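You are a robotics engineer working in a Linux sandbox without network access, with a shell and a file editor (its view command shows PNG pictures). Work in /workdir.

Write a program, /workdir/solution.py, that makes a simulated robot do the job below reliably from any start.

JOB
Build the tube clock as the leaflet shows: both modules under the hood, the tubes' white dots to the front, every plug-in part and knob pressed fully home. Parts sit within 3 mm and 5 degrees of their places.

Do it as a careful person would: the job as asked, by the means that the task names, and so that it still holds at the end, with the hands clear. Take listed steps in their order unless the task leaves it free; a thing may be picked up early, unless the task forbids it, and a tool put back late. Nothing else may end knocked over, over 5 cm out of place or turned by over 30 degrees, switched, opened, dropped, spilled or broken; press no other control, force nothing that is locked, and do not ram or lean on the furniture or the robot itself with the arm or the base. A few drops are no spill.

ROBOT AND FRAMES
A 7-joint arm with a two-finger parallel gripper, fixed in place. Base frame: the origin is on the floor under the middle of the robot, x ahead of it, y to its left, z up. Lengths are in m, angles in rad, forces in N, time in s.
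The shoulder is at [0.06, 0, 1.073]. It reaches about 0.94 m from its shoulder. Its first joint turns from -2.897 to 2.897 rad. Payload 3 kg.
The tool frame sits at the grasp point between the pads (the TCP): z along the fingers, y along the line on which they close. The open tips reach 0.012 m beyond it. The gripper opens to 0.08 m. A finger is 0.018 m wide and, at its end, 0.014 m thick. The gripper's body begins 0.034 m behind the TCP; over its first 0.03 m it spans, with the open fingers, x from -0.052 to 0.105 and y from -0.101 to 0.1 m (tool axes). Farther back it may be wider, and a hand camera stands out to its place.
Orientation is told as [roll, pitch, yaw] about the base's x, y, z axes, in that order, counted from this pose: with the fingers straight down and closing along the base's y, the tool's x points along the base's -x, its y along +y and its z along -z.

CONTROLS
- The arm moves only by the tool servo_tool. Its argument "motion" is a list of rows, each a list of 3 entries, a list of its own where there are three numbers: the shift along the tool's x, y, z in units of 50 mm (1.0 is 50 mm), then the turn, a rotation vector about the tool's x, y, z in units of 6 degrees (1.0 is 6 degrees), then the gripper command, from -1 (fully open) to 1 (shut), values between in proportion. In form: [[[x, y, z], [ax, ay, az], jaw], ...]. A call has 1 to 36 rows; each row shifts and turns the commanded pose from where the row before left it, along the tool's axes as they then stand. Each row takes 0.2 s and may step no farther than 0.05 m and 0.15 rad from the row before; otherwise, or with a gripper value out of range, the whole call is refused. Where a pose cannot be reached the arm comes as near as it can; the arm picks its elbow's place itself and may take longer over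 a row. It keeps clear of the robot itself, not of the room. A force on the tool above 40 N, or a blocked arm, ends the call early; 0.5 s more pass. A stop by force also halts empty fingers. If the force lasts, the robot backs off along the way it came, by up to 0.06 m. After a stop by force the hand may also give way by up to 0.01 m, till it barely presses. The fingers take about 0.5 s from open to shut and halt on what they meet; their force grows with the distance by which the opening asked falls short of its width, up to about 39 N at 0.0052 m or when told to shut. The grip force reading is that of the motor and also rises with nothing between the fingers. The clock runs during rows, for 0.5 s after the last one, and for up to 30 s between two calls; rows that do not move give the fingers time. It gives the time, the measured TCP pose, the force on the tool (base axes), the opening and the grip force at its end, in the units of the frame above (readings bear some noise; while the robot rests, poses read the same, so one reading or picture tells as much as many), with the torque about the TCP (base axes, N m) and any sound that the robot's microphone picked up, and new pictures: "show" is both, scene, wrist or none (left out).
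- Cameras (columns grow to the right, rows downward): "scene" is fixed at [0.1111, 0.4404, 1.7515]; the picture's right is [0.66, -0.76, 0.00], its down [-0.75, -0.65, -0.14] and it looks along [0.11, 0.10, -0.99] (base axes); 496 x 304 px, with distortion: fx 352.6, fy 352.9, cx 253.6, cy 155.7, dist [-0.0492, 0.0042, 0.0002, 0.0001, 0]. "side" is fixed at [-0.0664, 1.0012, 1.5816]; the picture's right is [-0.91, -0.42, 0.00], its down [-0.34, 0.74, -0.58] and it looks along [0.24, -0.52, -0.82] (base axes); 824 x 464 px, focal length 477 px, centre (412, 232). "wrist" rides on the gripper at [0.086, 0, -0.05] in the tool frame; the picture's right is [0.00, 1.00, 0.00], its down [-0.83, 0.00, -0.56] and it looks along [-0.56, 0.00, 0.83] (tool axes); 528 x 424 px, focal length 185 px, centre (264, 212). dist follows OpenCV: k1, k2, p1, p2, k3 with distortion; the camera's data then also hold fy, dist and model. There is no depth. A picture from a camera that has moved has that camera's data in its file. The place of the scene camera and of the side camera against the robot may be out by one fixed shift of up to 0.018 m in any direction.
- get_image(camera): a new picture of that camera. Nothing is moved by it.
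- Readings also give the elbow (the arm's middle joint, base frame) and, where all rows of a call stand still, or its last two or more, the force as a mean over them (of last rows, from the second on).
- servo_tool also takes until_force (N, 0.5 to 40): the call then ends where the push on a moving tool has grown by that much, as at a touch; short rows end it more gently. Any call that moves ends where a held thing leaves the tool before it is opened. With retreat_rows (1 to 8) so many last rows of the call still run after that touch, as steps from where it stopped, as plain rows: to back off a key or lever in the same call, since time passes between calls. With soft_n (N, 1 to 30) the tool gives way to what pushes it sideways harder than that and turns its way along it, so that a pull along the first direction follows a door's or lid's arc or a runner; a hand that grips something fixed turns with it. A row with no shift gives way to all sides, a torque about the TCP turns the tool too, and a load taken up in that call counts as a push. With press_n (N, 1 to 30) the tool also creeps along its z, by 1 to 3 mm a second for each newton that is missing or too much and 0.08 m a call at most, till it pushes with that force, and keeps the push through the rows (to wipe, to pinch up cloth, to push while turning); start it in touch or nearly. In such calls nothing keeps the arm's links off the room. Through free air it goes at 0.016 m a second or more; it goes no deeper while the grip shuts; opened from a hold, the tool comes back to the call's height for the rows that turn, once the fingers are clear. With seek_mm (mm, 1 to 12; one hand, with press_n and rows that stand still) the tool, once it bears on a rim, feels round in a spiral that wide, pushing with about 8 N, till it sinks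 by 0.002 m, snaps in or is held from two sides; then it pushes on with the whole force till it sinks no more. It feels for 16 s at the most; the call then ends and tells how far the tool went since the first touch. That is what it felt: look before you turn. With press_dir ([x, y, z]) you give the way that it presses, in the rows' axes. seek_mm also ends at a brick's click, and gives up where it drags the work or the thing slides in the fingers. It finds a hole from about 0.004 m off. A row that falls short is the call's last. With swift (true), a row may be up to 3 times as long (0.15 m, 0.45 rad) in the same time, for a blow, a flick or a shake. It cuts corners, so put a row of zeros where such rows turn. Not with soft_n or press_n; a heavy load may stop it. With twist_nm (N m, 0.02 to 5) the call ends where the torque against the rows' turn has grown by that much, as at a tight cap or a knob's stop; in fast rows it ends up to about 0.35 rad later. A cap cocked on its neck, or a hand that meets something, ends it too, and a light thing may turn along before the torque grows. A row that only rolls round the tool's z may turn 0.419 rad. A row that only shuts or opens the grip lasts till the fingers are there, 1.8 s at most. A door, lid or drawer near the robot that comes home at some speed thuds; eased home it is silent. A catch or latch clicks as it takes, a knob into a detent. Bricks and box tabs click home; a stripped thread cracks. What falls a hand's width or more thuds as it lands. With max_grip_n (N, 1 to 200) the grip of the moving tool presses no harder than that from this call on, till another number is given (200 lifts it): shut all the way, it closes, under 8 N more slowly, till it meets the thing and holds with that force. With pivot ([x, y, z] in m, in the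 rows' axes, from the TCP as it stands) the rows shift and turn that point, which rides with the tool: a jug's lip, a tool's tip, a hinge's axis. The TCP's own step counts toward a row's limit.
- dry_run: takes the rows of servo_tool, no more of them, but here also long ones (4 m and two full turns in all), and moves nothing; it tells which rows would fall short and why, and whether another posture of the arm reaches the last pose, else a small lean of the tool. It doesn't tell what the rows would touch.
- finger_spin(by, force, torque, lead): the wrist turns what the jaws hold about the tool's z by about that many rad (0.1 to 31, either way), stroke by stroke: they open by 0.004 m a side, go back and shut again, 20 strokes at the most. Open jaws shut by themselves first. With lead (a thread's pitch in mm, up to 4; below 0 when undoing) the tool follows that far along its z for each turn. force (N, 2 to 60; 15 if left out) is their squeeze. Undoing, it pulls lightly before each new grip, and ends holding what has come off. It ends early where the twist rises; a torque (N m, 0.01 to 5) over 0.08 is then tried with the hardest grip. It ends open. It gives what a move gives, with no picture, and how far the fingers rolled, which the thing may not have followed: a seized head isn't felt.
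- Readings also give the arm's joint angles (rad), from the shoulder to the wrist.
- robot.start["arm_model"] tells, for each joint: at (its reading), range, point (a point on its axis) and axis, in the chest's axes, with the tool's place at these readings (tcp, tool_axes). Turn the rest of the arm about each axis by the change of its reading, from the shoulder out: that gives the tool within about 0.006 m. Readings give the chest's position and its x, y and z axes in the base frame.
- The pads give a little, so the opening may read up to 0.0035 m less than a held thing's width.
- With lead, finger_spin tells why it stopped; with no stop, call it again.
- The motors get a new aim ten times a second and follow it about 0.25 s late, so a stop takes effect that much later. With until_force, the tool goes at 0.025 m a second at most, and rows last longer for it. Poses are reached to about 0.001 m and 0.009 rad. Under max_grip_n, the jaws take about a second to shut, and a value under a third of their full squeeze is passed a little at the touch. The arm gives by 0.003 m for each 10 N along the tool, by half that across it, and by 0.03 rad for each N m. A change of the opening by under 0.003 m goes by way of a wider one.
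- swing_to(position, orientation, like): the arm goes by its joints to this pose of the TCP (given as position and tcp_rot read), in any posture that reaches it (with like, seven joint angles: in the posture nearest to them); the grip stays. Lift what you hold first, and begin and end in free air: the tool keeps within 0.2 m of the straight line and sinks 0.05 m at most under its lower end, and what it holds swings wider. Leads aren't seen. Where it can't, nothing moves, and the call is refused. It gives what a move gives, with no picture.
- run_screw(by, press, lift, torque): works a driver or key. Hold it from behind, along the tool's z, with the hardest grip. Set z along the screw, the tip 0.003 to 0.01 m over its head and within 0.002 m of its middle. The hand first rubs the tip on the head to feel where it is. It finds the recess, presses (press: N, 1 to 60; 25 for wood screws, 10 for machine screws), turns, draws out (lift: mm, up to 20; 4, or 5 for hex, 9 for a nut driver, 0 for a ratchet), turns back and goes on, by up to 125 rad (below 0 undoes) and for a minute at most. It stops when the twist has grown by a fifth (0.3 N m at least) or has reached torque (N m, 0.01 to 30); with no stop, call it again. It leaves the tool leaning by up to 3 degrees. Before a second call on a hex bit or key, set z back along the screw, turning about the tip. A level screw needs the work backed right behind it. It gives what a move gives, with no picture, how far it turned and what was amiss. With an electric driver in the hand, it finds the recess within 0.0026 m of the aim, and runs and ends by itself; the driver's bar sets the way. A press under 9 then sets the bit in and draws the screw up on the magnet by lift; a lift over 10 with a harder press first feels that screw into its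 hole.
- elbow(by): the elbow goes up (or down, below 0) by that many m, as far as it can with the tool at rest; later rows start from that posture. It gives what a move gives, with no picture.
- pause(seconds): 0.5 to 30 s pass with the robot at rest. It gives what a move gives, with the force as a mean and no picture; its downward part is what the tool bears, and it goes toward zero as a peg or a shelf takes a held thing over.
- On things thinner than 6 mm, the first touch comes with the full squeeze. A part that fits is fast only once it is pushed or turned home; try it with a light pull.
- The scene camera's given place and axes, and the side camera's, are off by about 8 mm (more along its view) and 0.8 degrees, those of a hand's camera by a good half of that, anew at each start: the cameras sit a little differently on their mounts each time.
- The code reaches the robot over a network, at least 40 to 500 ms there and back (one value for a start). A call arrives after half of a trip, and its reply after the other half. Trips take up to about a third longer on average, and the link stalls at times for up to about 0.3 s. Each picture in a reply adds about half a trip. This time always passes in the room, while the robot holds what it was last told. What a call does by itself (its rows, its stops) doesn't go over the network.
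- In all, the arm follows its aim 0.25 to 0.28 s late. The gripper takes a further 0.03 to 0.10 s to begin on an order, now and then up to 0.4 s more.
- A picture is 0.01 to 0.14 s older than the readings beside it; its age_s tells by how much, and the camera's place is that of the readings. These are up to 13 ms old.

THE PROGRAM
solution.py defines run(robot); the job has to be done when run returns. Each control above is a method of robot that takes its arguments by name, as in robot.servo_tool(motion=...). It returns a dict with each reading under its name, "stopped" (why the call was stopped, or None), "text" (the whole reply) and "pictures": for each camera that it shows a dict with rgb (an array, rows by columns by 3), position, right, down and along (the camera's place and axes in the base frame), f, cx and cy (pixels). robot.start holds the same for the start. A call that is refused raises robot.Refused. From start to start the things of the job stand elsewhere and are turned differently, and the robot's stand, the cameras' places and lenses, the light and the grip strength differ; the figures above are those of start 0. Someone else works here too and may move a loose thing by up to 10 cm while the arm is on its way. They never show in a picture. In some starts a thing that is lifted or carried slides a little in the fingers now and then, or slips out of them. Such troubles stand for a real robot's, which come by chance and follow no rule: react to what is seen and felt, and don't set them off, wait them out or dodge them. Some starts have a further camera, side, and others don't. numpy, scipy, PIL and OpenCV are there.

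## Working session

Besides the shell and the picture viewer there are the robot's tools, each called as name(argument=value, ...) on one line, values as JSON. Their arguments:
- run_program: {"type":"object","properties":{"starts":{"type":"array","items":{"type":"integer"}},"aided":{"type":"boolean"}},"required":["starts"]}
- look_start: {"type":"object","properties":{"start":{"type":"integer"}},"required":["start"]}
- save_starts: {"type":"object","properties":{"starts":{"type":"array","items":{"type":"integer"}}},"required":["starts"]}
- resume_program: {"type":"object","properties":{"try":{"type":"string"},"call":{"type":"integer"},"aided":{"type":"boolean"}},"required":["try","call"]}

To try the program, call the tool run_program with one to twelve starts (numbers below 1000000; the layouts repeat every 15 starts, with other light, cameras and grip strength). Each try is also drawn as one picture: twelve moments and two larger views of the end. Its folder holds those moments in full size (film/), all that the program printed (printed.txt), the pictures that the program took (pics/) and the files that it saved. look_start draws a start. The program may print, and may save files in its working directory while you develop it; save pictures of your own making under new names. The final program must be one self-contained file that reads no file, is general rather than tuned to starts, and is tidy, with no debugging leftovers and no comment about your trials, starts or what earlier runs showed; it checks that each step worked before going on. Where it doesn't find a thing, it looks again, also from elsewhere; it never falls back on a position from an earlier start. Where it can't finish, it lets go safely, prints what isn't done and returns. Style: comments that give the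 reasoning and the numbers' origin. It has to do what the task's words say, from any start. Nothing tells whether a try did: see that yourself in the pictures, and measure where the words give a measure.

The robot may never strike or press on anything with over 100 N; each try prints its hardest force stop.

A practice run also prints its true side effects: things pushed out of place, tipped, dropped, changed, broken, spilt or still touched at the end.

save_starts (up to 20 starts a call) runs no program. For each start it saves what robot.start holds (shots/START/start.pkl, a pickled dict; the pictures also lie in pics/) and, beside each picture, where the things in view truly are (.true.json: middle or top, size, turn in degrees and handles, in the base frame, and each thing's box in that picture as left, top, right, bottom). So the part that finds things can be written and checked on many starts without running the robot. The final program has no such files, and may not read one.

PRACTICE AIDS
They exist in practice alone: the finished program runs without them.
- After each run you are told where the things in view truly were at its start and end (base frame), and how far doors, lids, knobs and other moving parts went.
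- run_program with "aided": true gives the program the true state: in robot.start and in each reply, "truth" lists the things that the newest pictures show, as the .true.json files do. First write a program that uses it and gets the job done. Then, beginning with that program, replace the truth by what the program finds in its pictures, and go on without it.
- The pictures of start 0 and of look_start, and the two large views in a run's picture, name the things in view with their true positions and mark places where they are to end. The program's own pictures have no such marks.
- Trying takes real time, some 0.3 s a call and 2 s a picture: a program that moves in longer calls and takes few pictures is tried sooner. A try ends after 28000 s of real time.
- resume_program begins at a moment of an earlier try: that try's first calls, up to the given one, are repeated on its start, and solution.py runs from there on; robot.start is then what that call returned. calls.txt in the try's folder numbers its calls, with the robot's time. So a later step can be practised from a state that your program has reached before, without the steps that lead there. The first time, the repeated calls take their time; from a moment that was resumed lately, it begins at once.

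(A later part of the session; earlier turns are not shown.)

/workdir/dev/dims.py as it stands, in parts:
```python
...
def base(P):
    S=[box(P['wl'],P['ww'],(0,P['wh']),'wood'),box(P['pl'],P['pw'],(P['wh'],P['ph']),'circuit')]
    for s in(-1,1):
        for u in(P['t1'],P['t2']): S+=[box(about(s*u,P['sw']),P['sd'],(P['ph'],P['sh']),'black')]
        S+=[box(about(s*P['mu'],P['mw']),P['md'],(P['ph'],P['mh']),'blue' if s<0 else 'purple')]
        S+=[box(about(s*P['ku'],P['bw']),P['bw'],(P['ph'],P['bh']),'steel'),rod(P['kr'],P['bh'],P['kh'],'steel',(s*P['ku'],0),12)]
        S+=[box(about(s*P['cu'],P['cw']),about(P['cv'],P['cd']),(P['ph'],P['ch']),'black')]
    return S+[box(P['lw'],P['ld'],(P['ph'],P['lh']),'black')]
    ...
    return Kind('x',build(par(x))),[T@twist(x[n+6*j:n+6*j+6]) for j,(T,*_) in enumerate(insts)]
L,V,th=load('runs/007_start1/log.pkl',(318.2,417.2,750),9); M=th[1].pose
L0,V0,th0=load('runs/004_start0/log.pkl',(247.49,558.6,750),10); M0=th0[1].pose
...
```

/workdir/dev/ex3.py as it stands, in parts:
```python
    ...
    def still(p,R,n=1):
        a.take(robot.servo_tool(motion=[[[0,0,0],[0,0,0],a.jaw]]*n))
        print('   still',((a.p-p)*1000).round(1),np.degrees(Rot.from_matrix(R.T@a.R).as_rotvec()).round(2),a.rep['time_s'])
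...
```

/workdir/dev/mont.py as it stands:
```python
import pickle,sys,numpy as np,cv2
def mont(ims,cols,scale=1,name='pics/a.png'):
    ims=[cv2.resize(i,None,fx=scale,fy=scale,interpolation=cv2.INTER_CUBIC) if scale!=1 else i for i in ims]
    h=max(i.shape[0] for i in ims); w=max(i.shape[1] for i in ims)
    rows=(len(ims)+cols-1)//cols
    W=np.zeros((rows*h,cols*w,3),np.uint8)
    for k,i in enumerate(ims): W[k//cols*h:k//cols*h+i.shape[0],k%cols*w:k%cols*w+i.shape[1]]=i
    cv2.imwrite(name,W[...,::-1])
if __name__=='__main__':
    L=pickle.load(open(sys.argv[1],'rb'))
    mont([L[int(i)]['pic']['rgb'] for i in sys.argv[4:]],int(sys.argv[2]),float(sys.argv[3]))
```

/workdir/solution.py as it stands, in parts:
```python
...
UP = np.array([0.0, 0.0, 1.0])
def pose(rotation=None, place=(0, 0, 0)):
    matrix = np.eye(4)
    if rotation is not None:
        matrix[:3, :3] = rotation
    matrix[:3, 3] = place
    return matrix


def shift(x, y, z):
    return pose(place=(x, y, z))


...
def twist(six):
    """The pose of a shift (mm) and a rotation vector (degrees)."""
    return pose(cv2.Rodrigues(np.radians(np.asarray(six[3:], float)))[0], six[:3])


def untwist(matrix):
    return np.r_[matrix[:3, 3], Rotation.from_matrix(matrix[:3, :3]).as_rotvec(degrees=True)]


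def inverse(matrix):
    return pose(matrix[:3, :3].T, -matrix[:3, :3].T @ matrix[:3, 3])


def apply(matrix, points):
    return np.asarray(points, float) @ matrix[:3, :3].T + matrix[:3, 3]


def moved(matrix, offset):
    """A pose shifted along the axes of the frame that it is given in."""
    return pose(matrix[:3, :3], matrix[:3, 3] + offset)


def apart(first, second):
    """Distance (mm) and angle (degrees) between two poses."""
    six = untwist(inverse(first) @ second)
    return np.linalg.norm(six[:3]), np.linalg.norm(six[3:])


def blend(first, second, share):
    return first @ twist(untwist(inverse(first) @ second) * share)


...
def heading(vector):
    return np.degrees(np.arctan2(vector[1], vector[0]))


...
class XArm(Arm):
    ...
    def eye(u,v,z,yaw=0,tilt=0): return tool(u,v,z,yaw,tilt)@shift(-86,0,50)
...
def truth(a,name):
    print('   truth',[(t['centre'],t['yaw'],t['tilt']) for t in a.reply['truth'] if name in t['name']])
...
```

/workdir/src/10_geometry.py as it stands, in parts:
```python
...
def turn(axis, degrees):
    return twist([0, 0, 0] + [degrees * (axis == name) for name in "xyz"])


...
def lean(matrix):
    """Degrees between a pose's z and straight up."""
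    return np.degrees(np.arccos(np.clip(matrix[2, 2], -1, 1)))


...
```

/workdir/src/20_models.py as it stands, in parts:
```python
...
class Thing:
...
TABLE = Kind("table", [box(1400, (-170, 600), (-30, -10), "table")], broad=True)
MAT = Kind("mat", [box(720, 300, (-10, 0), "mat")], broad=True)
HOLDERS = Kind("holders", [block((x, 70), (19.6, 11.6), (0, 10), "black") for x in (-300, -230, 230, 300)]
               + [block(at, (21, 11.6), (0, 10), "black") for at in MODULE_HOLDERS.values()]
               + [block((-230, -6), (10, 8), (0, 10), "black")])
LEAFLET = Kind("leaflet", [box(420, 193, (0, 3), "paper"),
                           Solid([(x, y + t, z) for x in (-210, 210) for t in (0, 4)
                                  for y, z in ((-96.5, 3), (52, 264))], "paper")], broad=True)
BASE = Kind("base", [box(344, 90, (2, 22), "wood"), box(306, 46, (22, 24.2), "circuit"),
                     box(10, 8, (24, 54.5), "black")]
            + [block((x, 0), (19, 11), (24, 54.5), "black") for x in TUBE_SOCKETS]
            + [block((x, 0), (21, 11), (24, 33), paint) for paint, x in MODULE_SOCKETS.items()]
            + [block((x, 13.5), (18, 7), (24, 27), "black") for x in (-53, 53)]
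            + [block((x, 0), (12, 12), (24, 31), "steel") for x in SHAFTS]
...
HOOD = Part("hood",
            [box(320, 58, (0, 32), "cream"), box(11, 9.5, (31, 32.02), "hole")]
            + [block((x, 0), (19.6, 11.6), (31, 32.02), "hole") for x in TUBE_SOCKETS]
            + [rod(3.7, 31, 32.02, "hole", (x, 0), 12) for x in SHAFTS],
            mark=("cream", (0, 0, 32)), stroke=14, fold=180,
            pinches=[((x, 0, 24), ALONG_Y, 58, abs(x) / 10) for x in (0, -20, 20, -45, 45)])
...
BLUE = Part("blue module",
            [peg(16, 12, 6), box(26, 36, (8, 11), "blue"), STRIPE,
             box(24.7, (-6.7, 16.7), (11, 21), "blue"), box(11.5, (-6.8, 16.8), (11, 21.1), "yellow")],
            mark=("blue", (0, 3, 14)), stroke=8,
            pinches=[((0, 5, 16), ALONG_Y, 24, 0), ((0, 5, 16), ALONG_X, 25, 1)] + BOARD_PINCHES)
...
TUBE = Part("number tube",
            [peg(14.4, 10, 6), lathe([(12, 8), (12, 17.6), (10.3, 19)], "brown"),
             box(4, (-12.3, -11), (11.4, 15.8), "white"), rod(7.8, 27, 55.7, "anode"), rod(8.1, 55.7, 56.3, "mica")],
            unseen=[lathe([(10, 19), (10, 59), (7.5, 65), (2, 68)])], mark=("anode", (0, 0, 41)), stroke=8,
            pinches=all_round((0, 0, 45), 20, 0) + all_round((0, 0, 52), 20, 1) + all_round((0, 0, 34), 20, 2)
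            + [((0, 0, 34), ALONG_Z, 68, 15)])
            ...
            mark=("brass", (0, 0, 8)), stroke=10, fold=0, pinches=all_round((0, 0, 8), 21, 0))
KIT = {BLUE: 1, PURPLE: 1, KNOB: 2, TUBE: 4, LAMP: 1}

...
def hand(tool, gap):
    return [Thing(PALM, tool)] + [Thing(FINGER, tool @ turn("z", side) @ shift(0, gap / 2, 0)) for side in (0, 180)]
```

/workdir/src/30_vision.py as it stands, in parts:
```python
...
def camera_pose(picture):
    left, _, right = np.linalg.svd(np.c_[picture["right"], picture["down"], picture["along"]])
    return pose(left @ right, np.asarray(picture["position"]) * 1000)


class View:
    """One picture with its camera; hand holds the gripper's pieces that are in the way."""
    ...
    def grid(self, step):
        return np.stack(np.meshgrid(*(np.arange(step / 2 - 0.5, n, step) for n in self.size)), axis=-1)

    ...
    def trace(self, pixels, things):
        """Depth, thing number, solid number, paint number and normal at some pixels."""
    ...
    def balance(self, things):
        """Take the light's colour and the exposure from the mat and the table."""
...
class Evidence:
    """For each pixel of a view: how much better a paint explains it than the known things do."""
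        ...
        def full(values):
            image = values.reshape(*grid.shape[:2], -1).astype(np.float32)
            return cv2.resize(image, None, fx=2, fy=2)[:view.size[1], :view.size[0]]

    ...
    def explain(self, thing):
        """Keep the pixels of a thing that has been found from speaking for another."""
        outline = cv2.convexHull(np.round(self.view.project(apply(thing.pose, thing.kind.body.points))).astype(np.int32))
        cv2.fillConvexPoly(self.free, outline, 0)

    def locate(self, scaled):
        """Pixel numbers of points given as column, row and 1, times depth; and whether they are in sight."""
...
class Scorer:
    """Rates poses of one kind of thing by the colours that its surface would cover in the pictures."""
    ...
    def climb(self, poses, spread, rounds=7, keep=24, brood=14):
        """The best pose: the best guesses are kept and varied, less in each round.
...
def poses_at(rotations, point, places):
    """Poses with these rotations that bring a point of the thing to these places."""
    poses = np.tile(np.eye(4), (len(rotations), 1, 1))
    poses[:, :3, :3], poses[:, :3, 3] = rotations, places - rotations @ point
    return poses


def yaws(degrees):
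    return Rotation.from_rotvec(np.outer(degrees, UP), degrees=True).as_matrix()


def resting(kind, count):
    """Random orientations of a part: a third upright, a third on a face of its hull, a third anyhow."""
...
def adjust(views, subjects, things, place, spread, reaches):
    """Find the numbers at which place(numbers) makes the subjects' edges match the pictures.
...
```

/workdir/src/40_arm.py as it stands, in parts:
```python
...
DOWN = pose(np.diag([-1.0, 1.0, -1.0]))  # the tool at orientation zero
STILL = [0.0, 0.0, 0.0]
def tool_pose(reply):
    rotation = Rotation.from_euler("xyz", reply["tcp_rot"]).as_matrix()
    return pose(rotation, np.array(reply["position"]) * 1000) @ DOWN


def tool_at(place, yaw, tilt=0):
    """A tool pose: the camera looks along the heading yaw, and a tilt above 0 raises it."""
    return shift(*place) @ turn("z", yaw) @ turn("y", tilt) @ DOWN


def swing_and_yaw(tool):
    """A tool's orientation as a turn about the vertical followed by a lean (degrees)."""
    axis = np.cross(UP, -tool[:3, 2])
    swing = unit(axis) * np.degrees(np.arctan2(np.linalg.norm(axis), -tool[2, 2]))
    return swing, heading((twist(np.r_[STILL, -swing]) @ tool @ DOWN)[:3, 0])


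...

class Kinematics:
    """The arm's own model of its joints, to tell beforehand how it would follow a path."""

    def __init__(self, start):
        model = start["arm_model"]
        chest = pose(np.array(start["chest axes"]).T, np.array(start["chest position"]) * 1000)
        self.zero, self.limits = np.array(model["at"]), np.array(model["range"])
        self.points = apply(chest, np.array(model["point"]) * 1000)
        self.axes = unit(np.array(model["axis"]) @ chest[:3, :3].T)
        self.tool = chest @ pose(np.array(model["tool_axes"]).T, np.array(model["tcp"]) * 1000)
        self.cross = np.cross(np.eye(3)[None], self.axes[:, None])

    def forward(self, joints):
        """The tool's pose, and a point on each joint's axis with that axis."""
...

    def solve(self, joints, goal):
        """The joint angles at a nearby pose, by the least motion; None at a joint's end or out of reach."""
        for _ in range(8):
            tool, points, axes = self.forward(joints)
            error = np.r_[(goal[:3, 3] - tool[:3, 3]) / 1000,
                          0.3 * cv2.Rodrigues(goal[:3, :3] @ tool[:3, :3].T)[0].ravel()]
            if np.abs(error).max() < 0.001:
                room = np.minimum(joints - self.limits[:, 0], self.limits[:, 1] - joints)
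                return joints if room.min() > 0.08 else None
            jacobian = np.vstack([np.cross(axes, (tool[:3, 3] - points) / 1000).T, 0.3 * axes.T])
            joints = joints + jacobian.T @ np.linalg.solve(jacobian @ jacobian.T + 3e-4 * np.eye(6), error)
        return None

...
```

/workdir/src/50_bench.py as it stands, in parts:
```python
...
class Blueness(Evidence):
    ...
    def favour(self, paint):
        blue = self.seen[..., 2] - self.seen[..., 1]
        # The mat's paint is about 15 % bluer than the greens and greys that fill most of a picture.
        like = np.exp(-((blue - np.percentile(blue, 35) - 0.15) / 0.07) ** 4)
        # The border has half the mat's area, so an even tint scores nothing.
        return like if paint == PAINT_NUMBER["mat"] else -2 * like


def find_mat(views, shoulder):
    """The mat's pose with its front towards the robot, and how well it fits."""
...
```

```bash
cd /workdir && python3 - <<'EOF'
p='/workdir/src/40_arm.py'; s=open(p).read()
a=s.index('def swing_and_yaw'); b=s.index('class Kinematics')
s=s[:a]+'''def raised(tool, height):
    return moved(tool, UP * height)


class Setback(Exception):
    """A step did not go as planned."""


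'''+s[b:]
a=s.index('    def solve(self')
s=s[:a]+'''    def solve(self, joints, goal, steps=10):
        """The joint angles at a pose, by the least motion from these; None if there are none near."""
        free = np.ones(7)
        for _ in range(steps):
            tool, points, axes = self.forward(joints)
            # Metres and radians are weighed against each other by a lever of 0.3 m.
            error = np.r_[(goal[:3, 3] - tool[:3, 3]) / 1000,
                          0.3 * cv2.Rodrigues(goal[:3, :3] @ tool[:3, :3].T)[0].ravel()]
            size = np.linalg.norm(error)
            if size < 0.0005:
                return joints
            jacobian = np.vstack([np.cross(axes, (tool[:3, 3] - points) / 1000).T, 0.3 * axes.T]) * free
            wish = joints + jacobian.T @ np.linalg.solve(jacobian @ jacobian.T + 3e-4 * np.eye(6),
                                                         error * min(1, 0.12 / size))
            joints = np.clip(wish, *self.limits.T)
            free *= joints == wish
        return None

    def posture(self, goal):
        """Joint angles with the elbow up at which the tool has this pose, or None."""
        offset = goal[:3, 3] - self.points[0]
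        # Shoulder a little forward, elbow bent, hand down, facing the goal; the last joint sets the yaw.
        joints = np.array([np.arctan2(offset[1], offset[0]), 0.3, 0, 1.9, 0, 1.0, 0])
        rest = self.forward(joints)[0][:3, :3].T @ goal[:3, :3]
        low = self.limits[6].mean() - np.pi
        joints[6] = (np.arctan2(rest[1, 0] - rest[0, 1], rest[0, 0] + rest[1, 1]) - low) % (2 * np.pi) + low
        return self.solve(joints, goal, 20)

    def follow(self, joints, path):
        """The joint angles at each pose of a path, or None if it takes a joint to its end."""
        found = []
        for goal in path:
            joints = self.solve(joints, goal)
            if joints is None or (joints[:, None] == self.limits).any():
                return None
            found.append(joints)
        return found


class Arm:
    """The robot's controls in mm and poses. Rows count from the commanded pose, kept here as aim."""

    def __init__(self, robot):
        self.robot, self.kinematics = robot, Kinematics(robot.start)
        self.heard = ""
        self.read(robot.start)
        self.aim, self.jaw = self.pose, max(1 - self.gap / 40, -1)

    def read(self, reply):
        self.reply, self.pose = reply, tool_pose(reply)
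        self.joints = np.array(reply["joint angles"])
        self.gap = reply["finger_gap"] * 1000
        self.force = np.array(reply.get("mean force", reply["contact_force"]))
        self.heard += f" {reply.get('heard') or ''}"

    def swing(self, goal, joints):
        """Go to a pose with all joints turning evenly."""
        orientation = Rotation.from_matrix((goal @ DOWN)[:3, :3]).as_euler("xyz")
        try:
            self.read(self.robot.swing_to(position=(goal[:3, 3] / 1000).tolist(),
                                          orientation=orientation.tolist(), like=joints.tolist()))
        except self.robot.Refused as refusal:
            raise Setback(f"a swing was refused: {refusal}") from None
        self.aim = goal
        if self.reply["stopped"] or apart(self.pose, goal)[0] > 5:
            self.aim = self.pose
            raise Setback(f"a swing fell short: {self.reply['stopped']}")

    def move(self, path, step=15.0, rest=0, **options):
        """Go through poses in rows of step mm at most, then stand for some rows. True if not stopped."""
        rows, last = [], self.aim
        for goal in path:
            distance, angle = apart(last, goal)
            count = max(1, int(np.ceil(max(distance / step, angle / 8) - 1e-6)))
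            poses = [blend(last, goal, i / count) for i in range(count + 1)]
            for before, after in zip(poses, poses[1:]):
                six = untwist(inverse(before) @ after)
                rows.append((after, [(six[:3] / 50).tolist(), (six[3:] / 6).tolist(), self.jaw]))
            last = goal
        rows += [(last, [STILL, STILL, self.jaw])] * rest
        for first in range(0, len(rows), 36):
            poses, motion = zip(*rows[first:first + 36])
            self.read(self.robot.servo_tool(motion=list(motion), **options))
            if self.reply["stopped"] or "out of reach" in self.reply["text"]:
                self.aim = self.pose
                return False
            self.aim = poses[-1]
        return True

    def settle(self, goal, within=0.4):
        """Joint friction leaves the tool up to a mm off its aim: correct by the readings."""
        for _ in range(3):
            distance, angle = apart(self.pose, goal)
            if distance < within and angle < 0.5:
                break
            self.aim = blend(self.aim, self.pose, 0.6)
            self.move([goal])

    def grip(self, gap):
        self.jaw = float(np.clip(1 - gap / 40, -1, 1))
        self.move([], rest=2)
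'''
s=s.replace('''        self.zero, self.limits = np.array(model["at"]), np.array(model["range"])
''','''        # Joints stay 0.1 rad from their ends, and the elbow 0.3 rad from straight, which it is at 0.47.
        self.zero, self.limits = np.array(model["at"]), np.array(model["range"]) + [0.1, -0.1]
        self.limits[3, 0] = 0.77
''')
open(p,'w').write(s)

p='/workdir/src/50_bench.py'; s=open(p).read()
s+='''

class Bench:
    """All things with their poses. Those that are fitted to the base ride with it."""

    def __init__(self, mat):
        self.table, self.mat, self.holders = (Thing(kind, mat) for kind in (TABLE, MAT, HOLDERS))
        # Until it is seen, the leaflet is taken to stand as near as it could: at the mat's back edge.
        self.leaflet, self.base = Thing(LEAFLET, mat @ shift(0, 245, -10)), Thing(BASE, mat)
        self.loose, self.fitted = [], {}

    @property
    def things(self):
        return [self.table, self.mat, self.holders, self.leaflet, self.base, *self.fitted, *self.loose]

    def without(self, *things):
        return [thing for thing in self.things if thing not in things]

    def put_mat(self, place):
        self.table.pose = self.mat.pose = self.holders.pose = place

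    def put_base(self, place):
        self.base.pose = place
        for thing, seat in self.fitted.items():
            thing.pose = place @ seat

    def lacking(self, kind):
        return KIT[kind] - sum(thing.kind is kind for thing in self.things)


class Obstacles:
    """Tells how near moving things come to some that stand still."""

    ROOMY = 20.0

    def __init__(self, things):
        self.broad = [thing for thing in things if thing.kind.broad]
        clouds = [apply(thing.pose, thing.kind.dots) for thing in things if thing.kind not in (TABLE, MAT)]
        points = np.vstack(clouds + [np.zeros((1, 3))])
        self.points = points[np.argsort(points[:, 2])]

    def gap(self, movers):
        """The least distance, up to ROOMY; below 0 where they overlap."""
        least = self.ROOMY
        for mover in movers:
            corners = apply(mover.pose, mover.kind.body.points)
            for thing in self.broad:
                least = min(least, thing.kind.body.distance(apply(inverse(thing.pose), corners)).min())
            for solid in mover.kind.body.solids:
                corners = apply(mover.pose, solid.points)
                low, high = corners.min(axis=0) - least, corners.max(axis=0) + least
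                near = self.points[slice(*np.searchsorted(self.points[:, 2], [low[2], high[2]]))]
                near = near[(near[:, 0] > low[0]) & (near[:, 0] < high[0]) & (near[:, 1] > low[1]) & (near[:, 1] < high[1])]
                if len(near):
                    least = min(least, solid.distance(apply(inverse(mover.pose), near)).min())
                if least < 0:
                    return least
        return least

    def arm_gap(self, joint_points):
        """The same for the forearm, taken as balls of 105 mm radius from the elbow to the wrist."""
        centres = np.linspace(joint_points[3], joint_points[5], 4)
        near = self.points[np.searchsorted(self.points[:, 2], centres[:, 2].min() - 105 - self.ROOMY):]
        gaps = [thing.kind.body.distance(apply(inverse(thing.pose), centres)).min() for thing in self.broad]
        gaps += [np.linalg.norm(near - centre, axis=1).min() for centre in centres if len(near)]
        return min([self.ROOMY] + [gap - 105 for gap in gaps])


class Pilot:
    """Takes the hand, and what it holds, across the bench without touching anything."""

    def __init__(self, arm, bench):
        self.arm, self.bench, self.kinematics = arm, bench, arm.kinematics
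        self.held, self.grasp = None, None  # the part in the hand, and the tool's pose in its frame

    def movers(self, tool):
        load = [Thing(self.held.kind, tool @ inverse(self.grasp))] if self.held else []
        return hand(tool, self.arm.gap) + load

    def gap_at(self, joints, obstacles):
        tool, points, _ = self.kinematics.forward(joints)
        return min(obstacles.gap(self.movers(tool)), obstacles.arm_gap(points))

    def swing_is_free(self, first, last, obstacles):
        """Whether a swing keeps 15 mm off everything, or as far as its ends do."""
        # A step of 0.03 rad moves the hand by 25 mm at the most.
        count = int(np.abs(last - first).max() / 0.03) + 2
        needed = min(15, self.gap_at(first, obstacles) - 2, self.gap_at(last, obstacles) - 2)
        return all(self.gap_at(joints, obstacles) > needed for joints in np.linspace(first, last, count)[1:-1])

    def above(self, tool, joints, level):
        """The pose straight over this one, at a level over the mat or as near to it as the arm gets."""
        top = self.bench.mat.pose[2, 3] + level
        while tool[2, 3] < top - 10:
            higher = raised(tool, min(40, top - tool[2, 3]))
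            found = self.kinematics.solve(joints, higher)
            if found is None:
                break
            tool, joints = higher, found
        return tool, joints

    def travel(self, goal, joints):
        """Swing to a pose, directly if the way is free, else by way of higher poses."""
        arm, obstacles = self.arm, Obstacles(self.bench.without(self.held))
        for level in (0, 130, 170, 220, 280, 350):
            route = [(arm.aim, arm.joints), self.above(arm.aim, arm.joints, level),
                     self.above(goal, joints, level), (goal, joints)]
            legs = [(first, *last) for (_, first), last in zip(route, route[1:]) if last[1] is not first]
            if all(self.swing_is_free(first, last, obstacles) for first, _, last in legs):
                for _, tool, last in legs:
                    arm.swing(tool, last)
                return
        raise Setback("there is no free way for the hand")
'''
open(p,'w').write(s)
p='/workdir/src/20_models.py'; s=open(p).read()
s=s.replace('KIT = {BLUE: 1,','KIT = {HOOD: 1, BLUE: 1,'); open(p,'w').write(s)
EOF
cat > src/60_eyes.py <<'EOF'

# ---------------------------------------------------------------------------
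# Looking
# ---------------------------------------------------------------------------

# Pictures that cover the bench twice: the point looked at (mat's frame), the heading (0 is towards
# the back) and the tool's tilt. The unlike headings and tilts also fix the camera's place on the hand.
SURVEY = [((0, -20), 0, -20), ((-260, 0), 0, 0), ((-270, 20), 110, -10), ((-40, 30), 90, 25),
          ((0, 50), 180, 0), ((260, 20), 130, 15), ((270, 0), -20, 0)]
FLAT = np.array([1, 1, 0, 0, 0, 1])  # the freedom of a thing that slides on the mat


class Eyes:
    """Takes pictures with the hand's camera and keeps the bench up to date by them."""

    def __init__(self, pilot, start):
        self.pilot, self.arm, self.bench = pilot, pilot.arm, pilot.bench
        self.mount = inverse(tool_pose(start)) @ camera_pose(start["pictures"]["wrist"])

    def snap(self):
        arm = self.arm
        arm.move([], rest=1, show="wrist")
        view = View(arm.reply["pictures"]["wrist"], arm.pose, hand(arm.pose, arm.gap))
        view.pose = arm.pose @ self.mount
        view.balance(self.bench.things)
        return view

    def viewpoint(self, target, yaw, tilt, distance):
        """A free pose, with its joint angles, from which the camera faces a point much as asked."""
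        obstacles = Obstacles(self.bench.without(self.pilot.held))
        choices = itertools.product(range(-160, 181, 20), (tilt, tilt - 15, tilt - 30, tilt + 15), (1, 1.25, 1.6))
        for swerve, slant, stretch in sorted(choices, key=lambda c: abs(c[0]) + 1.5 * abs(c[1] - tilt) + 120 * c[2]):
            tool = tool_at((0, 0, 0), yaw + swerve, slant)
            tool = moved(tool, target - apply(tool @ self.mount, UP * distance * stretch))
            if obstacles.gap(self.pilot.movers(tool)) > 15:
                joints = self.pilot.kinematics.posture(tool)
                if joints is not None and self.pilot.gap_at(joints, obstacles) > 15:
                    return tool, joints
        raise Setback("there is no place to look from")

    def look(self, target, yaw, tilt=0, distance=150):
        self.pilot.travel(*self.viewpoint(target, yaw, tilt, distance))
        return self.snap()

    def sweep(self, swerve=0):
        """The survey's pictures; a swerve takes them from other sides."""
        mat = self.bench.mat.pose
        return [self.look(apply(mat, (*point, 0)), heading(mat[:3, 1]) + yaw + swerve, tilt, 310)
                for point, yaw, tilt in SURVEY]
EOF
cat > dev/collect.py <<'EOF'
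import pickle
def run(robot):
    arm=Arm(robot); views=[View(p) for p in robot.start['pictures'].values()]
    mat,q=find_mat(views,arm.kinematics.points[0]); print('mat',untwist(mat).round(0),q)
    bench=Bench(mat); bench.put_base(mat@shift(0,60,0)); pilot=Pilot(arm,bench); eyes=Eyes(pilot,robot.start)
    log=[]; snap=eyes.snap; truth={}
    def logged():
        v=snap(); log.append(dict(T=arm.pose,gap=arm.gap,pic=arm.reply['pictures']['wrist'],truth=arm.reply['truth'],tag=tag,q=arm.joints))
        for t in arm.reply['truth']: truth[t['name'],tuple(np.round(t['centre'],2))]=t
        return v
    eyes.snap=logged; tag='survey'
    eyes.sweep()
    parts=[t for t in truth.values() if 'clock' not in t['name']]
    for t in parts: bench.loose.append(Thing(TUBE,pose(place=(t['centre'][0]*1000,t['centre'][1]*1000,t['foot_top_z'][1]*1000-68))))
    bench.loose.append(Thing(HOOD,mat@shift(0,-70,0)))
    odd=[t for t in parts if (t['yaw']!=-45 or t['tilt']) and 'knob' not in t['name']]
    rest=[t for t in parts if t not in odd]
    for t in odd+[rest[RANDOM.integers(len(rest)) if 0 else int(robot.start['position'][0]*1e4)%len(rest)]]:
        tag=t; c=np.array(t['centre'])*1000
        for yaw in (45,135,-30): eyes.look(c,yaw)
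    pickle.dump(dict(log=log,mat=mat,mount=eyes.mount),open('log.pkl','wb'))
    print(len(log),'pictures')
EOF
cat > build.sh <<'EOF'
#!/bin/bash
# ./build.sh [extra dev files]  -> solution.py
cd /workdir; cat src/*.py "$@" > solution.py; python3 -m py_compile solution.py && wc -l solution.py
EOF
chmod +x build.sh; ./build.sh dev/collect.py
cat > dev/fake.py <<'EOF'
# offline stand-in for the robot: kinematics only
from core import *
class Fake:
    class Refused(Exception): pass
    def __init__(s,n):
        s.start=pickle.load(open(f'/workdir/shots/{n}/start.pkl','rb')); s.K=Kinematics(s.start); s.q=np.array(s.start['joint angles']); s.T=tool_pose(s.start); s.gap=.08; s.calls=0; s.t=0
        s.start['truth']=list({(t['name'],tuple(t['centre'])):t for f in glob.glob(f'/workdir/shots/{n}/pics/*.true.json') for t in json.load(open(f))['things']}.values())
    def reply(s):
        s.calls+=1
        return dict(s.start,position=s.T[:3,3]/1000,tcp_rot=Rotation.from_matrix((s.T@DOWN)[:3,:3]).as_euler('xyz'),finger_gap=s.gap,**{'joint angles':s.q})
    def swing_to(s,position,orientation,like):
        s.T=tool_pose(dict(position=position,tcp_rot=orientation)); s.t+=.9+np.abs(s.q-like).max()/.75; s.q=np.array(like)
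        if s.verbose: print('swing',s.T[:3,3].round(),s.q)
        return s.reply()
    verbose=False
    def servo_tool(s,motion,**k):
        for a,b,j in motion:
            s.T=s.T@twist(np.r_[np.array(a)*50,np.array(b)*6]); s.q=s.K.solve(s.q,s.T); s.gap=(1-j)*.04; s.t+=.2
        return s.reply()
EOF
cat > dev/t.py <<'EOF'
from fake import *
import os
exec(open('dev/collect.py').read()); os.chdir('/tmp')
for n in (0,7,11):
    r=Fake(n); r.verbose=n==11; t=time.time(); run(r); print(r.calls,r.t,time.time()-t)
EOF
python3 dev/t.py
```

```text
1057 solution.py
mat [252. 575. 751.   0.   0. -45.] 0.4321451799358992
16 pictures
34 54.77928175159412 5.55288290977478
mat [293. 377. 759.   0.   0. -45.] 0.3461351080188664
13 pictures
28 37.7475100706624 5.151183605194092
mat [295. 600. 751.   0.   0. -45.] 0.3464641472208192
swing [172. 478. 914.] [ 1.38  0.04 -0.07  2.57 -0.66  0.28  1.14]
swing [ 50. 723. 957.] [ 1.58  0.65  0.    1.41 -0.    1.08  0.81]
swing [232. 754. 938.] [ 1.28  0.86  0.04  1.12  0.15  1.14 -1.45]
swing [285. 655. 975.] [ 1.38  0.69 -0.05  1.29 -0.34  1.41 -0.92]
swing [394. 698. 957.] [ 1.12  0.88  0.    1.03 -0.    1.24 -2.79]
swing [525. 426. 973.] [ 0.84  0.28 -0.07  2.01 -0.28  0.7  -2.07]
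swing [404. 370. 957.] [ 0.82  0.03 -0.    2.35 -0.    0.76  0.39]
swing [ 26. 745. 852.] [ 1.62  0.88  0.    1.3  -0.    0.96  0.83]
swing [ 25. 746. 852.] [ 1.62  0.88  0.    1.3  -0.    0.96 -0.74]
swing [ 26. 744. 852.] [ 1.87  0.91 -0.36  1.3   0.34  0.99  1.98]
swing [ 26. 744. 881.] [ 1.88  0.87 -0.38  1.3   0.34  1.03  1.98]
swing [461. 389. 881.] [ 0.77  0.31 -0.    2.19 -0.    0.64 -0.02]
swing [461. 389. 831.] [ 0.77  0.42 -0.    2.19 -0.    0.53 -0.02]
swing [460. 390. 831.] [ 0.77  0.42 -0.    2.19 -0.    0.53 -1.58]
swing [461. 388. 831.] [ 0.77  0.42 -0.    2.19 -0.    0.53  1.29]
13 pictures
28 45.56474102262063 4.832629680633545
```

run_program(starts=[15,19,23], aided=true)

```text
start 15: the program ran to its end; ended at 85 s after 36 calls; force stops 0; side effects: none; picture: runs/012_start15/film.png
truly, at the start (base frame, m): clock hood middle [0.198, 0.509, 0.766], turned -45.0 degrees; blue power module middle [0.346, 0.339, 0.762], turned -45.0 degrees; purple timer module middle [0.028, 0.658, 0.762], turned -45.0 degrees; number tube middle [0.085, 0.82, 0.786], turned -45.0 degrees; number tube middle [0.134, 0.771, 0.786], turned -45.0 degrees; number tube middle [0.46, 0.445, 0.786], turned -45.0 degrees; number tube middle [0.469, 0.35, 0.761], turned 154.0 degrees; colon lamp middle [-0.07, 0.79, 0.769], turned -20.0 degrees; brass knob middle [0.017, 0.775, 0.758], turned -27.0 degrees; brass knob middle [0.444, 0.356, 0.758], turned -103.0 degrees; clock board middle [0.247, 0.559, 0.75], turned -45.0 degrees; clock base middle [0.29, 0.601, 0.783], turned -45.0 degrees
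truly, at the end (base frame, m): clock hood middle [0.198, 0.509, 0.766], turned -45.0 degrees; blue power module middle [0.346, 0.339, 0.762], turned -45.0 degrees; purple timer module middle [0.028, 0.658, 0.762], turned -45.0 degrees; number tube middle [0.085, 0.82, 0.786], turned -45.0 degrees; number tube middle [0.134, 0.771, 0.786], turned -45.0 degrees; number tube middle [0.46, 0.445, 0.786], turned -45.0 degrees; number tube middle [0.469, 0.35, 0.761], turned 154.0 degrees; colon lamp middle [-0.07, 0.79, 0.769], turned -20.0 degrees; brass knob middle [0.017, 0.775, 0.758], turned -27.0 degrees; brass knob middle [0.444, 0.356, 0.758], turned -103.0 degrees; clock base middle [0.29, 0.601, 0.783], turned -45.0 degrees; clock board middle [0.247, 0.559, 0.75], turned -45.0 degrees; clock leaflet middle [0.463, 0.795, 0.873], turned -49.0 degrees
mat [242. 575. 765.   0.   0. -46.] 0.39268496153969995
16 pictures

start 19: the program ran to its end; ended at 133 s after 66 calls; force stops 0; side effects: none; picture: runs/012_start19/film.png
truly, at the start (base frame, m): clock hood middle [0.233, 0.474, 0.766], turned -45.0 degrees; blue power module middle [0.378, 0.325, 0.76], turned 47.0 degrees; purple timer module middle [0.087, 0.642, 0.76], turned 7.0 degrees; number tube middle [0.12, 0.785, 0.786], turned -45.0 degrees; number tube middle [0.17, 0.735, 0.786], turned -45.0 degrees; number tube middle [0.46, 0.436, 0.774], turned 155.0 degrees; number tube middle [0.556, 0.435, 0.761], turned 31.0 degrees; colon lamp middle [0.112, 0.718, 0.779], turned 8.0 degrees; brass knob middle [0.057, 0.721, 0.758], turned -45.0 degrees; brass knob middle [0.462, 0.344, 0.758], turned -5.0 degrees; clock board middle [0.283, 0.523, 0.75], turned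 -45.0 degrees; clock base middle [0.325, 0.566, 0.783], turned -45.0 degrees
truly, at the end (base frame, m): clock hood middle [0.233, 0.474, 0.766], turned -45.0 degrees; blue power module middle [0.378, 0.325, 0.76], turned 47.0 degrees; purple timer module middle [0.087, 0.642, 0.76], turned 7.0 degrees; number tube middle [0.12, 0.785, 0.786], turned -45.0 degrees; number tube middle [0.17, 0.735, 0.786], turned -45.0 degrees; number tube middle [0.46, 0.436, 0.774], turned 155.0 degrees; number tube middle [0.556, 0.435, 0.761], turned 31.0 degrees; colon lamp middle [0.112, 0.718, 0.779], turned 8.0 degrees; brass knob middle [0.057, 0.721, 0.758], turned -45.0 degrees; brass knob middle [0.462, 0.344, 0.758], turned -5.0 degrees; clock board middle [0.283, 0.523, 0.75], turned -45.0 degrees; clock base middle [0.325, 0.566, 0.783], turned -45.0 degrees; clock leaflet middle [0.604, 0.672, 0.873], turned -29.0 degrees
mat [282. 510. 763.   0.   0. -46.] 0.3576812419307202
25 pictures

start 23: the program ran to its end; ended at 125 s after 57 calls; force stops 0; side effects: none; picture: runs/012_start23/film.png
truly, at the start (base frame, m): clock hood middle [0.163, 0.474, 0.766], turned -45.0 degrees; blue power module middle [0.331, 0.313, 0.76], turned -149.0 degrees; purple timer module middle [0.001, 0.655, 0.76], turned -83.0 degrees; number tube middle [0.093, 0.825, 0.761], turned -54.0 degrees; number tube middle [0.099, 0.735, 0.786], turned -45.0 degrees; number tube middle [0.424, 0.41, 0.786], turned -45.0 degrees; number tube middle [0.474, 0.361, 0.786], turned -45.0 degrees; colon lamp middle [0.077, 0.663, 0.779], turned 141.0 degrees; brass knob middle [-0.013, 0.73, 0.758], turned -36.0 degrees; brass knob middle [0.389, 0.318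, 0.758], turned -45.0 degrees
truly, at the end (base frame, m): clock hood middle [0.163, 0.474, 0.766], turned -45.0 degrees; blue power module middle [0.331, 0.313, 0.76], turned -149.0 degrees; purple timer module middle [0.001, 0.655, 0.76], turned -83.0 degrees; number tube middle [0.093, 0.825, 0.761], turned -54.0 degrees; number tube middle [0.099, 0.735, 0.786], turned -45.0 degrees; number tube middle [0.424, 0.41, 0.786], turned -45.0 degrees; number tube middle [0.474, 0.361, 0.786], turned -45.0 degrees; colon lamp middle [0.077, 0.663, 0.779], turned 141.0 degrees; brass knob middle [-0.013, 0.73, 0.758], turned -36.0 degrees; brass knob middle [0.389, 0.318, 0.758], turned -45.0 degrees; clock base middle [0.255, 0.566, 0.783], turned -45.0 degrees; clock board middle [0.212, 0.523, 0.75], turned -45.0 degrees; clock leaflet middle [0.441, 0.766, 0.873], turned -37.0 degrees
mat [196. 549. 761.   0.   0. -44.] 0.36811262231642866
22 pictures
```

```bash
cd /workdir && cat >> src/60_eyes.py <<'EOF'

    def nudge(self, thing, views, spread, reaches=(3, 2, 2)):
        """Fit a thing's edges to the pictures, by shifts and turns about its middle along the base's axes."""
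        start, middle = thing.pose, thing.middle
        subjects = [thing] + (list(self.bench.fitted) if thing is self.bench.base else [])

        def place(numbers):
            thing.pose = shift(*middle) @ twist(numbers) @ shift(*-middle) @ start
            if thing is self.bench.base:
                self.bench.put_base(thing.pose)

        numbers, share = adjust(views, subjects, self.bench.things, place, np.maximum(spread, 1e-3), reaches)
        place(numbers)
        return share

    def slide(self, kind, evidences, xs, ys, yaw, height=0):
        """The best pose for a large thing that lies flat, within bounds in the mat's frame, and its quality."""
        scorer, count = Scorer(kind, evidences, 400), 1000
        places = np.c_[RANDOM.uniform(*xs, count), RANDOM.uniform(*ys, count), np.full(count, height)]
        guesses = self.bench.mat.pose @ poses_at(yaws(RANDOM.uniform(-yaw, yaw, count)), np.zeros(3), places)
        best = scorer.climb(guesses, FLAT * [15, 15, 0, 0, 0, 6], rounds=8, keep=16, brood=8)
        return best, scorer.quality(best)

    def calibrate(self, views):
        """Find the mat, leaflet, base and hood closely, and with them the camera's true place on the hand."""
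        bench = self.bench
        mat, mount = bench.mat.pose, self.mount

        def place_mat(numbers):
            bench.put_mat(mat @ twist([*numbers[:3], 0, 0, numbers[3]]))

        place_mat(adjust(views, [bench.mat], [bench.table, bench.mat], place_mat, [40, 40, 30, 3], (28, 16, 8, 5))[0])
        for view in views:
            view.balance([bench.table, bench.mat])
        evidences = [Evidence(view, [bench.table, bench.mat, bench.holders]) for view in views]
        leaflet, quality = self.slide(LEAFLET, evidences, (-300, 300), (245, 450), 30, -10)
        if quality > 0.2:
            bench.leaflet.pose = leaflet
        base, base_quality = self.slide(BASE, evidences, (-150, 150), (-100, 110), 40)
        hood, hood_quality = self.slide(HOOD, evidences, (-150, 150), (-120, 120), 60)
        if min(base_quality, hood_quality) < 0.3:
            raise Setback("the base or the hood is not in sight")
        bench.loose = [Thing(HOOD, hood)]
        mat = bench.mat.pose
        base, hood = inverse(mat) @ base, inverse(mat) @ hood

        def place(numbers):
            place_mat(numbers)
            bench.put_base(bench.mat.pose @ base @ twist([*numbers[4:6], 0, 0, 0, numbers[6]]))
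            bench.loose[0].pose = bench.mat.pose @ hood @ twist([*numbers[7:9], 0, 0, 0, numbers[9]])
            self.mount = mount @ twist(numbers[10:])
            for view in views:
                view.pose = view.tool @ self.mount

        numbers, share = adjust(views, [bench.mat, bench.holders, bench.base, bench.loose[0]], bench.things, place,
                                [5, 5, 8, 1] + [5, 5, 2] * 2 + [5] * 3 + [1] * 3, (8, 5, 3, 2, 2))
        place(numbers)
        if share < 0.5:
            raise Setback("the pictures do not agree")

    def search(self, kind, evidences, mark, guesses=()):
        """The likeliest pose of a part whose mark is about there."""
        count = 600
        poses = poses_at(resting(kind, count), kind.mark, mark + RANDOM.normal(0, 4, (count, 3)))
        best = Scorer(kind, evidences).climb(np.array([*guesses, *poses]), [4, 4, 4, 14, 14, 25])
        return best

    def spot(self, views):
        """Find the parts that the bench lacks among what the pictures show and nothing known explains."""
        bench = self.bench
        evidences = [Evidence(view, bench.things) for view in views]
        # A grid over the table as far as a part could have been moved or have rolled.
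        points = apply(bench.mat.pose, np.mgrid[-480:481:4, -168:270:4, -2:80:7].reshape(3, -1).T)
        points = points[LEAFLET.body.distance(apply(inverse(bench.leaflet.pose), points)) > 12]
        located = [e.locate((e.projection @ np.c_[points, np.ones(len(points))].T).astype(np.float32)) for e in evidences]
        witnesses = sum(seen.astype(np.float32) for _, seen in located)
        for kind in KIT:
            wanted, found, tried = bench.lacking(kind), [], np.zeros(len(points), bool)
            for _ in range(wanted + 4 if wanted else 0):
                votes = sum(cv2.blur(evidence.favour(kind.mark_paint), (3, 3)).ravel()[index] * seen
                            for evidence, (index, seen) in zip(evidences, located)) / (witnesses + 1)
                mark = points[np.where(tried, -1, votes).argmax()]
                tried |= np.linalg.norm(points - mark, axis=1) < 14
                place = self.search(kind, evidences, mark)
                quality = Scorer(kind, evidences).quality(place)
                print("   ", kind.name, apply(inverse(bench.mat.pose), mark).round(), round(votes.max(), 2), round(quality, 2))
                if quality > 0.3:
                    found.append(Thing(kind, place))
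                    for evidence in evidences:
                        evidence.explain(found[-1])
                if len(found) == wanted:
                    break
            bench.loose += found
EOF
cat > dev/off.py <<'EOF'
from core import *
class A: pass
def setup(run,cal=True):
    D=pickle.load(open(run+'/log.pkl','rb')); L=D['log']
    bench=Bench(D['mat']); bench.put_base(D['mat']@shift(0,60,0)); eyes=Eyes.__new__(Eyes); eyes.bench=bench; eyes.mount=D['mount']; eyes.pilot=A(); eyes.pilot.held=None
    def view(l):
        v=View(l['pic'],l['T'],hand(l['T'],l['gap'])); v.pose=l['T']@eyes.mount; v.balance(bench.things); return v
    V=[view(l) for l in L[:7]]
    truth=list({(t['name'],tuple(np.round(t['centre'],2))):t for l in L for t in l['truth']}.values())
    if cal: eyes.calibrate(V)
    return D,L,V,eyes,bench,view,truth
def compare(thing,truth):
    key=thing.kind.name.split()[0].replace('mat','board')
    c=thing.middle if key!='board' else thing.pose[:3,3]
    t=min([t for t in truth if key in t['name']],key=lambda t:np.linalg.norm(np.array(t['centre'])*1000-c))
    yaw=heading(thing.pose[:3,0])
    return f"{key:7s} d{(c-np.array(t['centre'])*1000).round(1)} tilt {lean(thing.pose):.1f}/{t['tilt']} yaw {yaw:.1f}/{t['yaw']}"
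EOF
cat > dev/t.py <<'EOF'
from off import *
for run in sys.argv[1:]:
    t=time.time(); D,L,V,eyes,bench,view,truth=setup(run); print(run,time.time()-t,'mount',untwist(inverse(D['mount'])@eyes.mount))
    t=time.time(); eyes.spot(V); print(time.time()-t)
    for th in [bench.mat,bench.leaflet,bench.base]+bench.loose: print(compare(th,truth))
EOF
python3 dev/t.py runs/012_start15 runs/012_start19
```

```text
Traceback (most recent call last):
  File "/workdir/dev/t.py", line 3, in <module>
    t=time.time(); D,L,V,eyes,bench,view,truth=setup(run); print(run,time.time()-t,'mount',untwist(inverse(D['mount'])@eyes.mount))
                                               ~~~~~^^^^^
  File "/workdir/dev/off.py", line 10, in setup
    if cal: eyes.calibrate(V)
            ~~~~~~~~~~~~~~^^^
  File "/workdir/src/60_eyes.py", line 91, in calibrate
    raise Setback("the base or the hood is not in sight")
core.Setback: the base or the hood is not in sight
```

```bash
cd /workdir && cat > dev/t.py <<'EOF'
from off import *
run=sys.argv[1]
D,L,V,eyes,bench,view,truth=setup(run,False)
old=eyes.slide
def sl(k,*a):
    r=old(k,*a); print(k.name,untwist(inverse(bench.mat.pose)@r[0]),r[1]); return r
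eyes.slide=sl
try: eyes.calibrate(V)
except Setback as e: print(e)
print(compare(bench.mat,truth))
ims=[]
for v in V[:3]:
    e=Evidence(v,[bench.table,bench.mat,bench.holders]); g=lambda f:np.dstack([np.clip(128+127*f,0,255).astype('u1')]*3)
    ims+=[v.rgb.astype('u1'),g(e.odd*2-1),g(e.favour(PAINT_NUMBER['wood'])),g(e.favour(PAINT_NUMBER['cream']))]
mont([i[::-1,::-1][40:] for i in ims],4,.6)
EOF
python3 dev/t.py runs/012_start15
```

```text
leaflet [-10.83 320.99 -10.     0.     0.    -3.39] 0.6448471411335204
base [ 0.8  60.42  0.    0.    0.    0.64] 0.27666323789137715
hood [  0.34 -69.04   0.     0.     0.    -0.3 ] 0.5148337494658224
the base or the hood is not in sight
board   d[ 0.2 -0.4 -2.1] tilt 0.0/0 yaw -44.9/-45.0
```

View /workdir/pics/a.png

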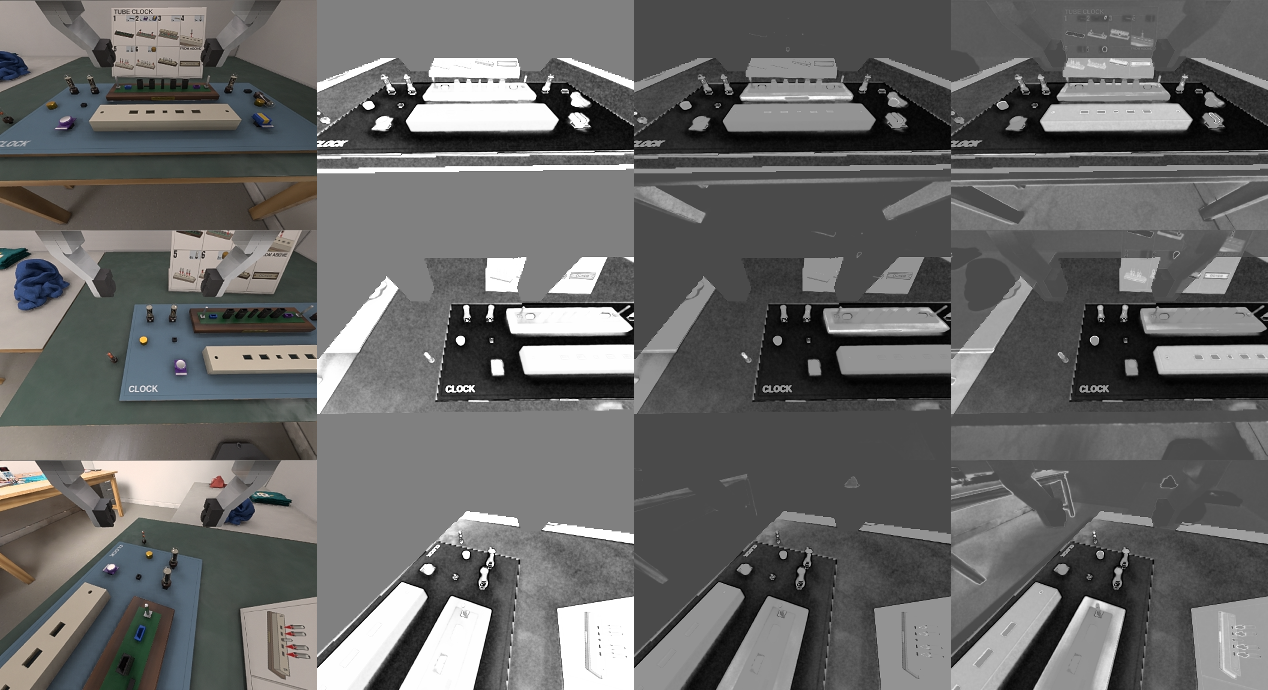

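```bash
cd /workdir && sed -i 's/if min(base_quality, hood_quality) < 0.3:/if min(base_quality, hood_quality) < 0.2:/' src/60_eyes.py && cat > dev/paints.py <<'EOF'
from off import *
KN={'blue':BLUE,'purple':PURPLE,'number':TUBE,'colon':LAMP,'brass':KNOB}
S={}
for run in sys.argv[1:]:
    D,L,V,eyes,bench,view,truth=setup(run); print(run,'mount',untwist(inverse(D['mount'])@eyes.mount))
    W=[view(l) for l in L]
    for t in truth:
        k=KN.get(t['name'].split()[0])
        if k and t['tilt']==0: bench.loose.append(Thing(k,pose(place=np.array(t['centre'])*1000)@turn('z',t['yaw'])@shift(*-k.body.middle)))
    for th in bench.loose[1:]: eyes.nudge(th,W,[1,1,1,0,0,1],(2,2))
    for v in W:
        g=v.grid(1); d,o,so,p,n=v.trace(g.reshape(-1,2),bench.things); lab=(p*4+np.where(n[:,2]>.9,1,np.where(np.abs(n[:,2])<.3,2,0))).reshape(g.shape[:2]).astype('f4')
        inner=cv2.erode(lab,np.ones((3,3)))==cv2.dilate(lab,np.ones((3,3))); inner&=d.reshape(lab.shape)<420
        for l in np.unique(lab[inner]):
            if l>0 and l%4 and (inner&(lab==l)).sum()>=4: S.setdefault(int(l),[]).append(np.median(v.rgb[inner&(lab==l)],axis=0)/v.gain)
names=list(PAINTS)
for l in sorted(S):
    c=np.array(S[l]); T=np.log(c+20); b=T.mean(1); h=T-b[:,None]
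    print(f"{names[l//4]:8s}{['','top','side'][l%4]:5s}",len(c),np.median(c,0).round(),'was',(PAINT_TOP,PAINT_SIDE)[l%4-1][l//4],'light',(np.percentile(b,[5,95])-np.median(b)),'hue',np.percentile(np.linalg.norm(h-np.median(h,0),axis=1),[50,90]))
EOF
python3 dev/paints.py runs/012_start*
```

```text
runs/012_start15 mount [-0.01 -2.53 -1.74 -0.57 -0.06  0.12]
runs/012_start19 mount [-3.34 -0.8   3.59  0.15  0.31 -0.17]
runs/012_start23 mount [-5.19  1.77  5.49  0.28  0.29 -0.09]
mat     top   63 [ 99. 125. 144.] was [ 99. 125. 143.] light [-0.01  0.03] hue [0.   0.01]
mat     side  8 [82. 72. 53.] was [77. 60. 37.] light [-0.3   0.07] hue [0.03 0.23]
table   top   63 [83. 99. 94.] was [ 82. 100.  85.] light [-0.14  0.08] hue [0.01 0.01]
table   side  4 [ 86. 101.  96.] was [130.  95.  46.] light [-0.01  0.02] hue [0.   0.01]
wood    top   61 [103.  85.  75.] was [121.  82.  63.] light [-0.18  0.14] hue [0.02 0.04]
wood    side  50 [46. 39. 34.] was [60. 42. 32.] light [-0.25  0.29] hue [0.06 0.11]
circuit top   59 [53. 90. 66.] was [ 38. 100.  57.] light [-0.23  0.31] hue [0.04 0.09]
circuit side  9 [26. 32. 18.] was [27. 65. 37.] light [-0.24  0.64] hue [0.08 0.13]
black   top   61 [26. 27. 29.] was [53. 50. 50.] light [-0.31  0.26] hue [0.02 0.07]
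black   side  62 [23. 25. 26.] was [26. 26. 26.] light [-0.31  0.23] hue [0.04 0.06]
hole    top   47 [40. 45. 42.] was [27. 28. 26.] light [-0.48  0.44] hue [0.04 0.21]
steel   top   30 [186. 189. 191.] was [209. 195. 180.] light [-0.3   0.46] hue [0.01 0.02]
steel   side  56 [67. 76. 70.] was [105. 105.  97.] light [-0.49  0.37] hue [0.06 0.12]
cream   top   56 [233. 229. 210.] was [247. 230. 198.] light [-0.09  0.12] hue [0.01 0.01]
cream   side  54 [122. 122. 113.] was [148. 140. 120.] light [-0.22  0.19] hue [0.01 0.03]
paper   top   15 [169. 167. 160.] was [235. 225. 210.] light [-0.11  0.25] hue [0.01 0.02]
paper   side  14 [165. 166. 165.] was [165. 160. 150.] light [-0.44  0.11] hue [0.01 0.01]
blue    top   33 [ 31.  54. 116.] was [ 60. 100. 184.] light [-0.35  0.57] hue [0.11 0.19]
blue    side  28 [12. 39. 75.] was [ 27.  55. 120.] light [-0.19  0.41] hue [0.09 0.18]
purple  top   31 [ 70.  44. 111.] was [137.  65. 170.] light [-0.37  0.51] hue [0.08 0.18]
purple  side  27 [44. 28. 73.] was [ 71.  30. 101.] light [-0.6   0.22] hue [0.05 0.28]
yellow  top   8 [230. 202.  84.] was [225. 190.  74.] light [-0.09  0.06] hue [0.05 0.11]
yellow  side  4 [119. 101.  37.] was [165. 135.  41.] light [-0.08  0.09] hue [0.04 0.06]
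white   top   10 [240. 243. 241.] was [242. 228. 216.] light [-0.23  0.27] hue [0.02 0.03]
white   side  10 [156. 161. 160.] was [165. 160. 152.] light [-0.08  0.09] hue [0.01 0.01]
brass   top   57 [203. 163.  62.] was [214. 160.  51.] light [-0.37  0.5 ] hue [0.04 0.16]
brass   side  55 [56. 53. 22.] was [77. 65. 14.] light [-0.08  0.21] hue [0.07 0.26]
brown   top   45 [46. 44. 42.] was [82. 65. 63.] light [-0.27  0.32] hue [0.02 0.06]
brown   side  43 [31. 27. 27.] was [50. 36. 33.] light [-0.2   0.15] hue [0.05 0.07]
anode   side  45 [49. 49. 45.] was [53. 52. 48.] light [-0.26  0.25] hue [0.03 0.08]
mica    top   41 [190. 188. 173.] was [192. 182. 158.] light [-0.09  0.07] hue [0.01 0.02]
```

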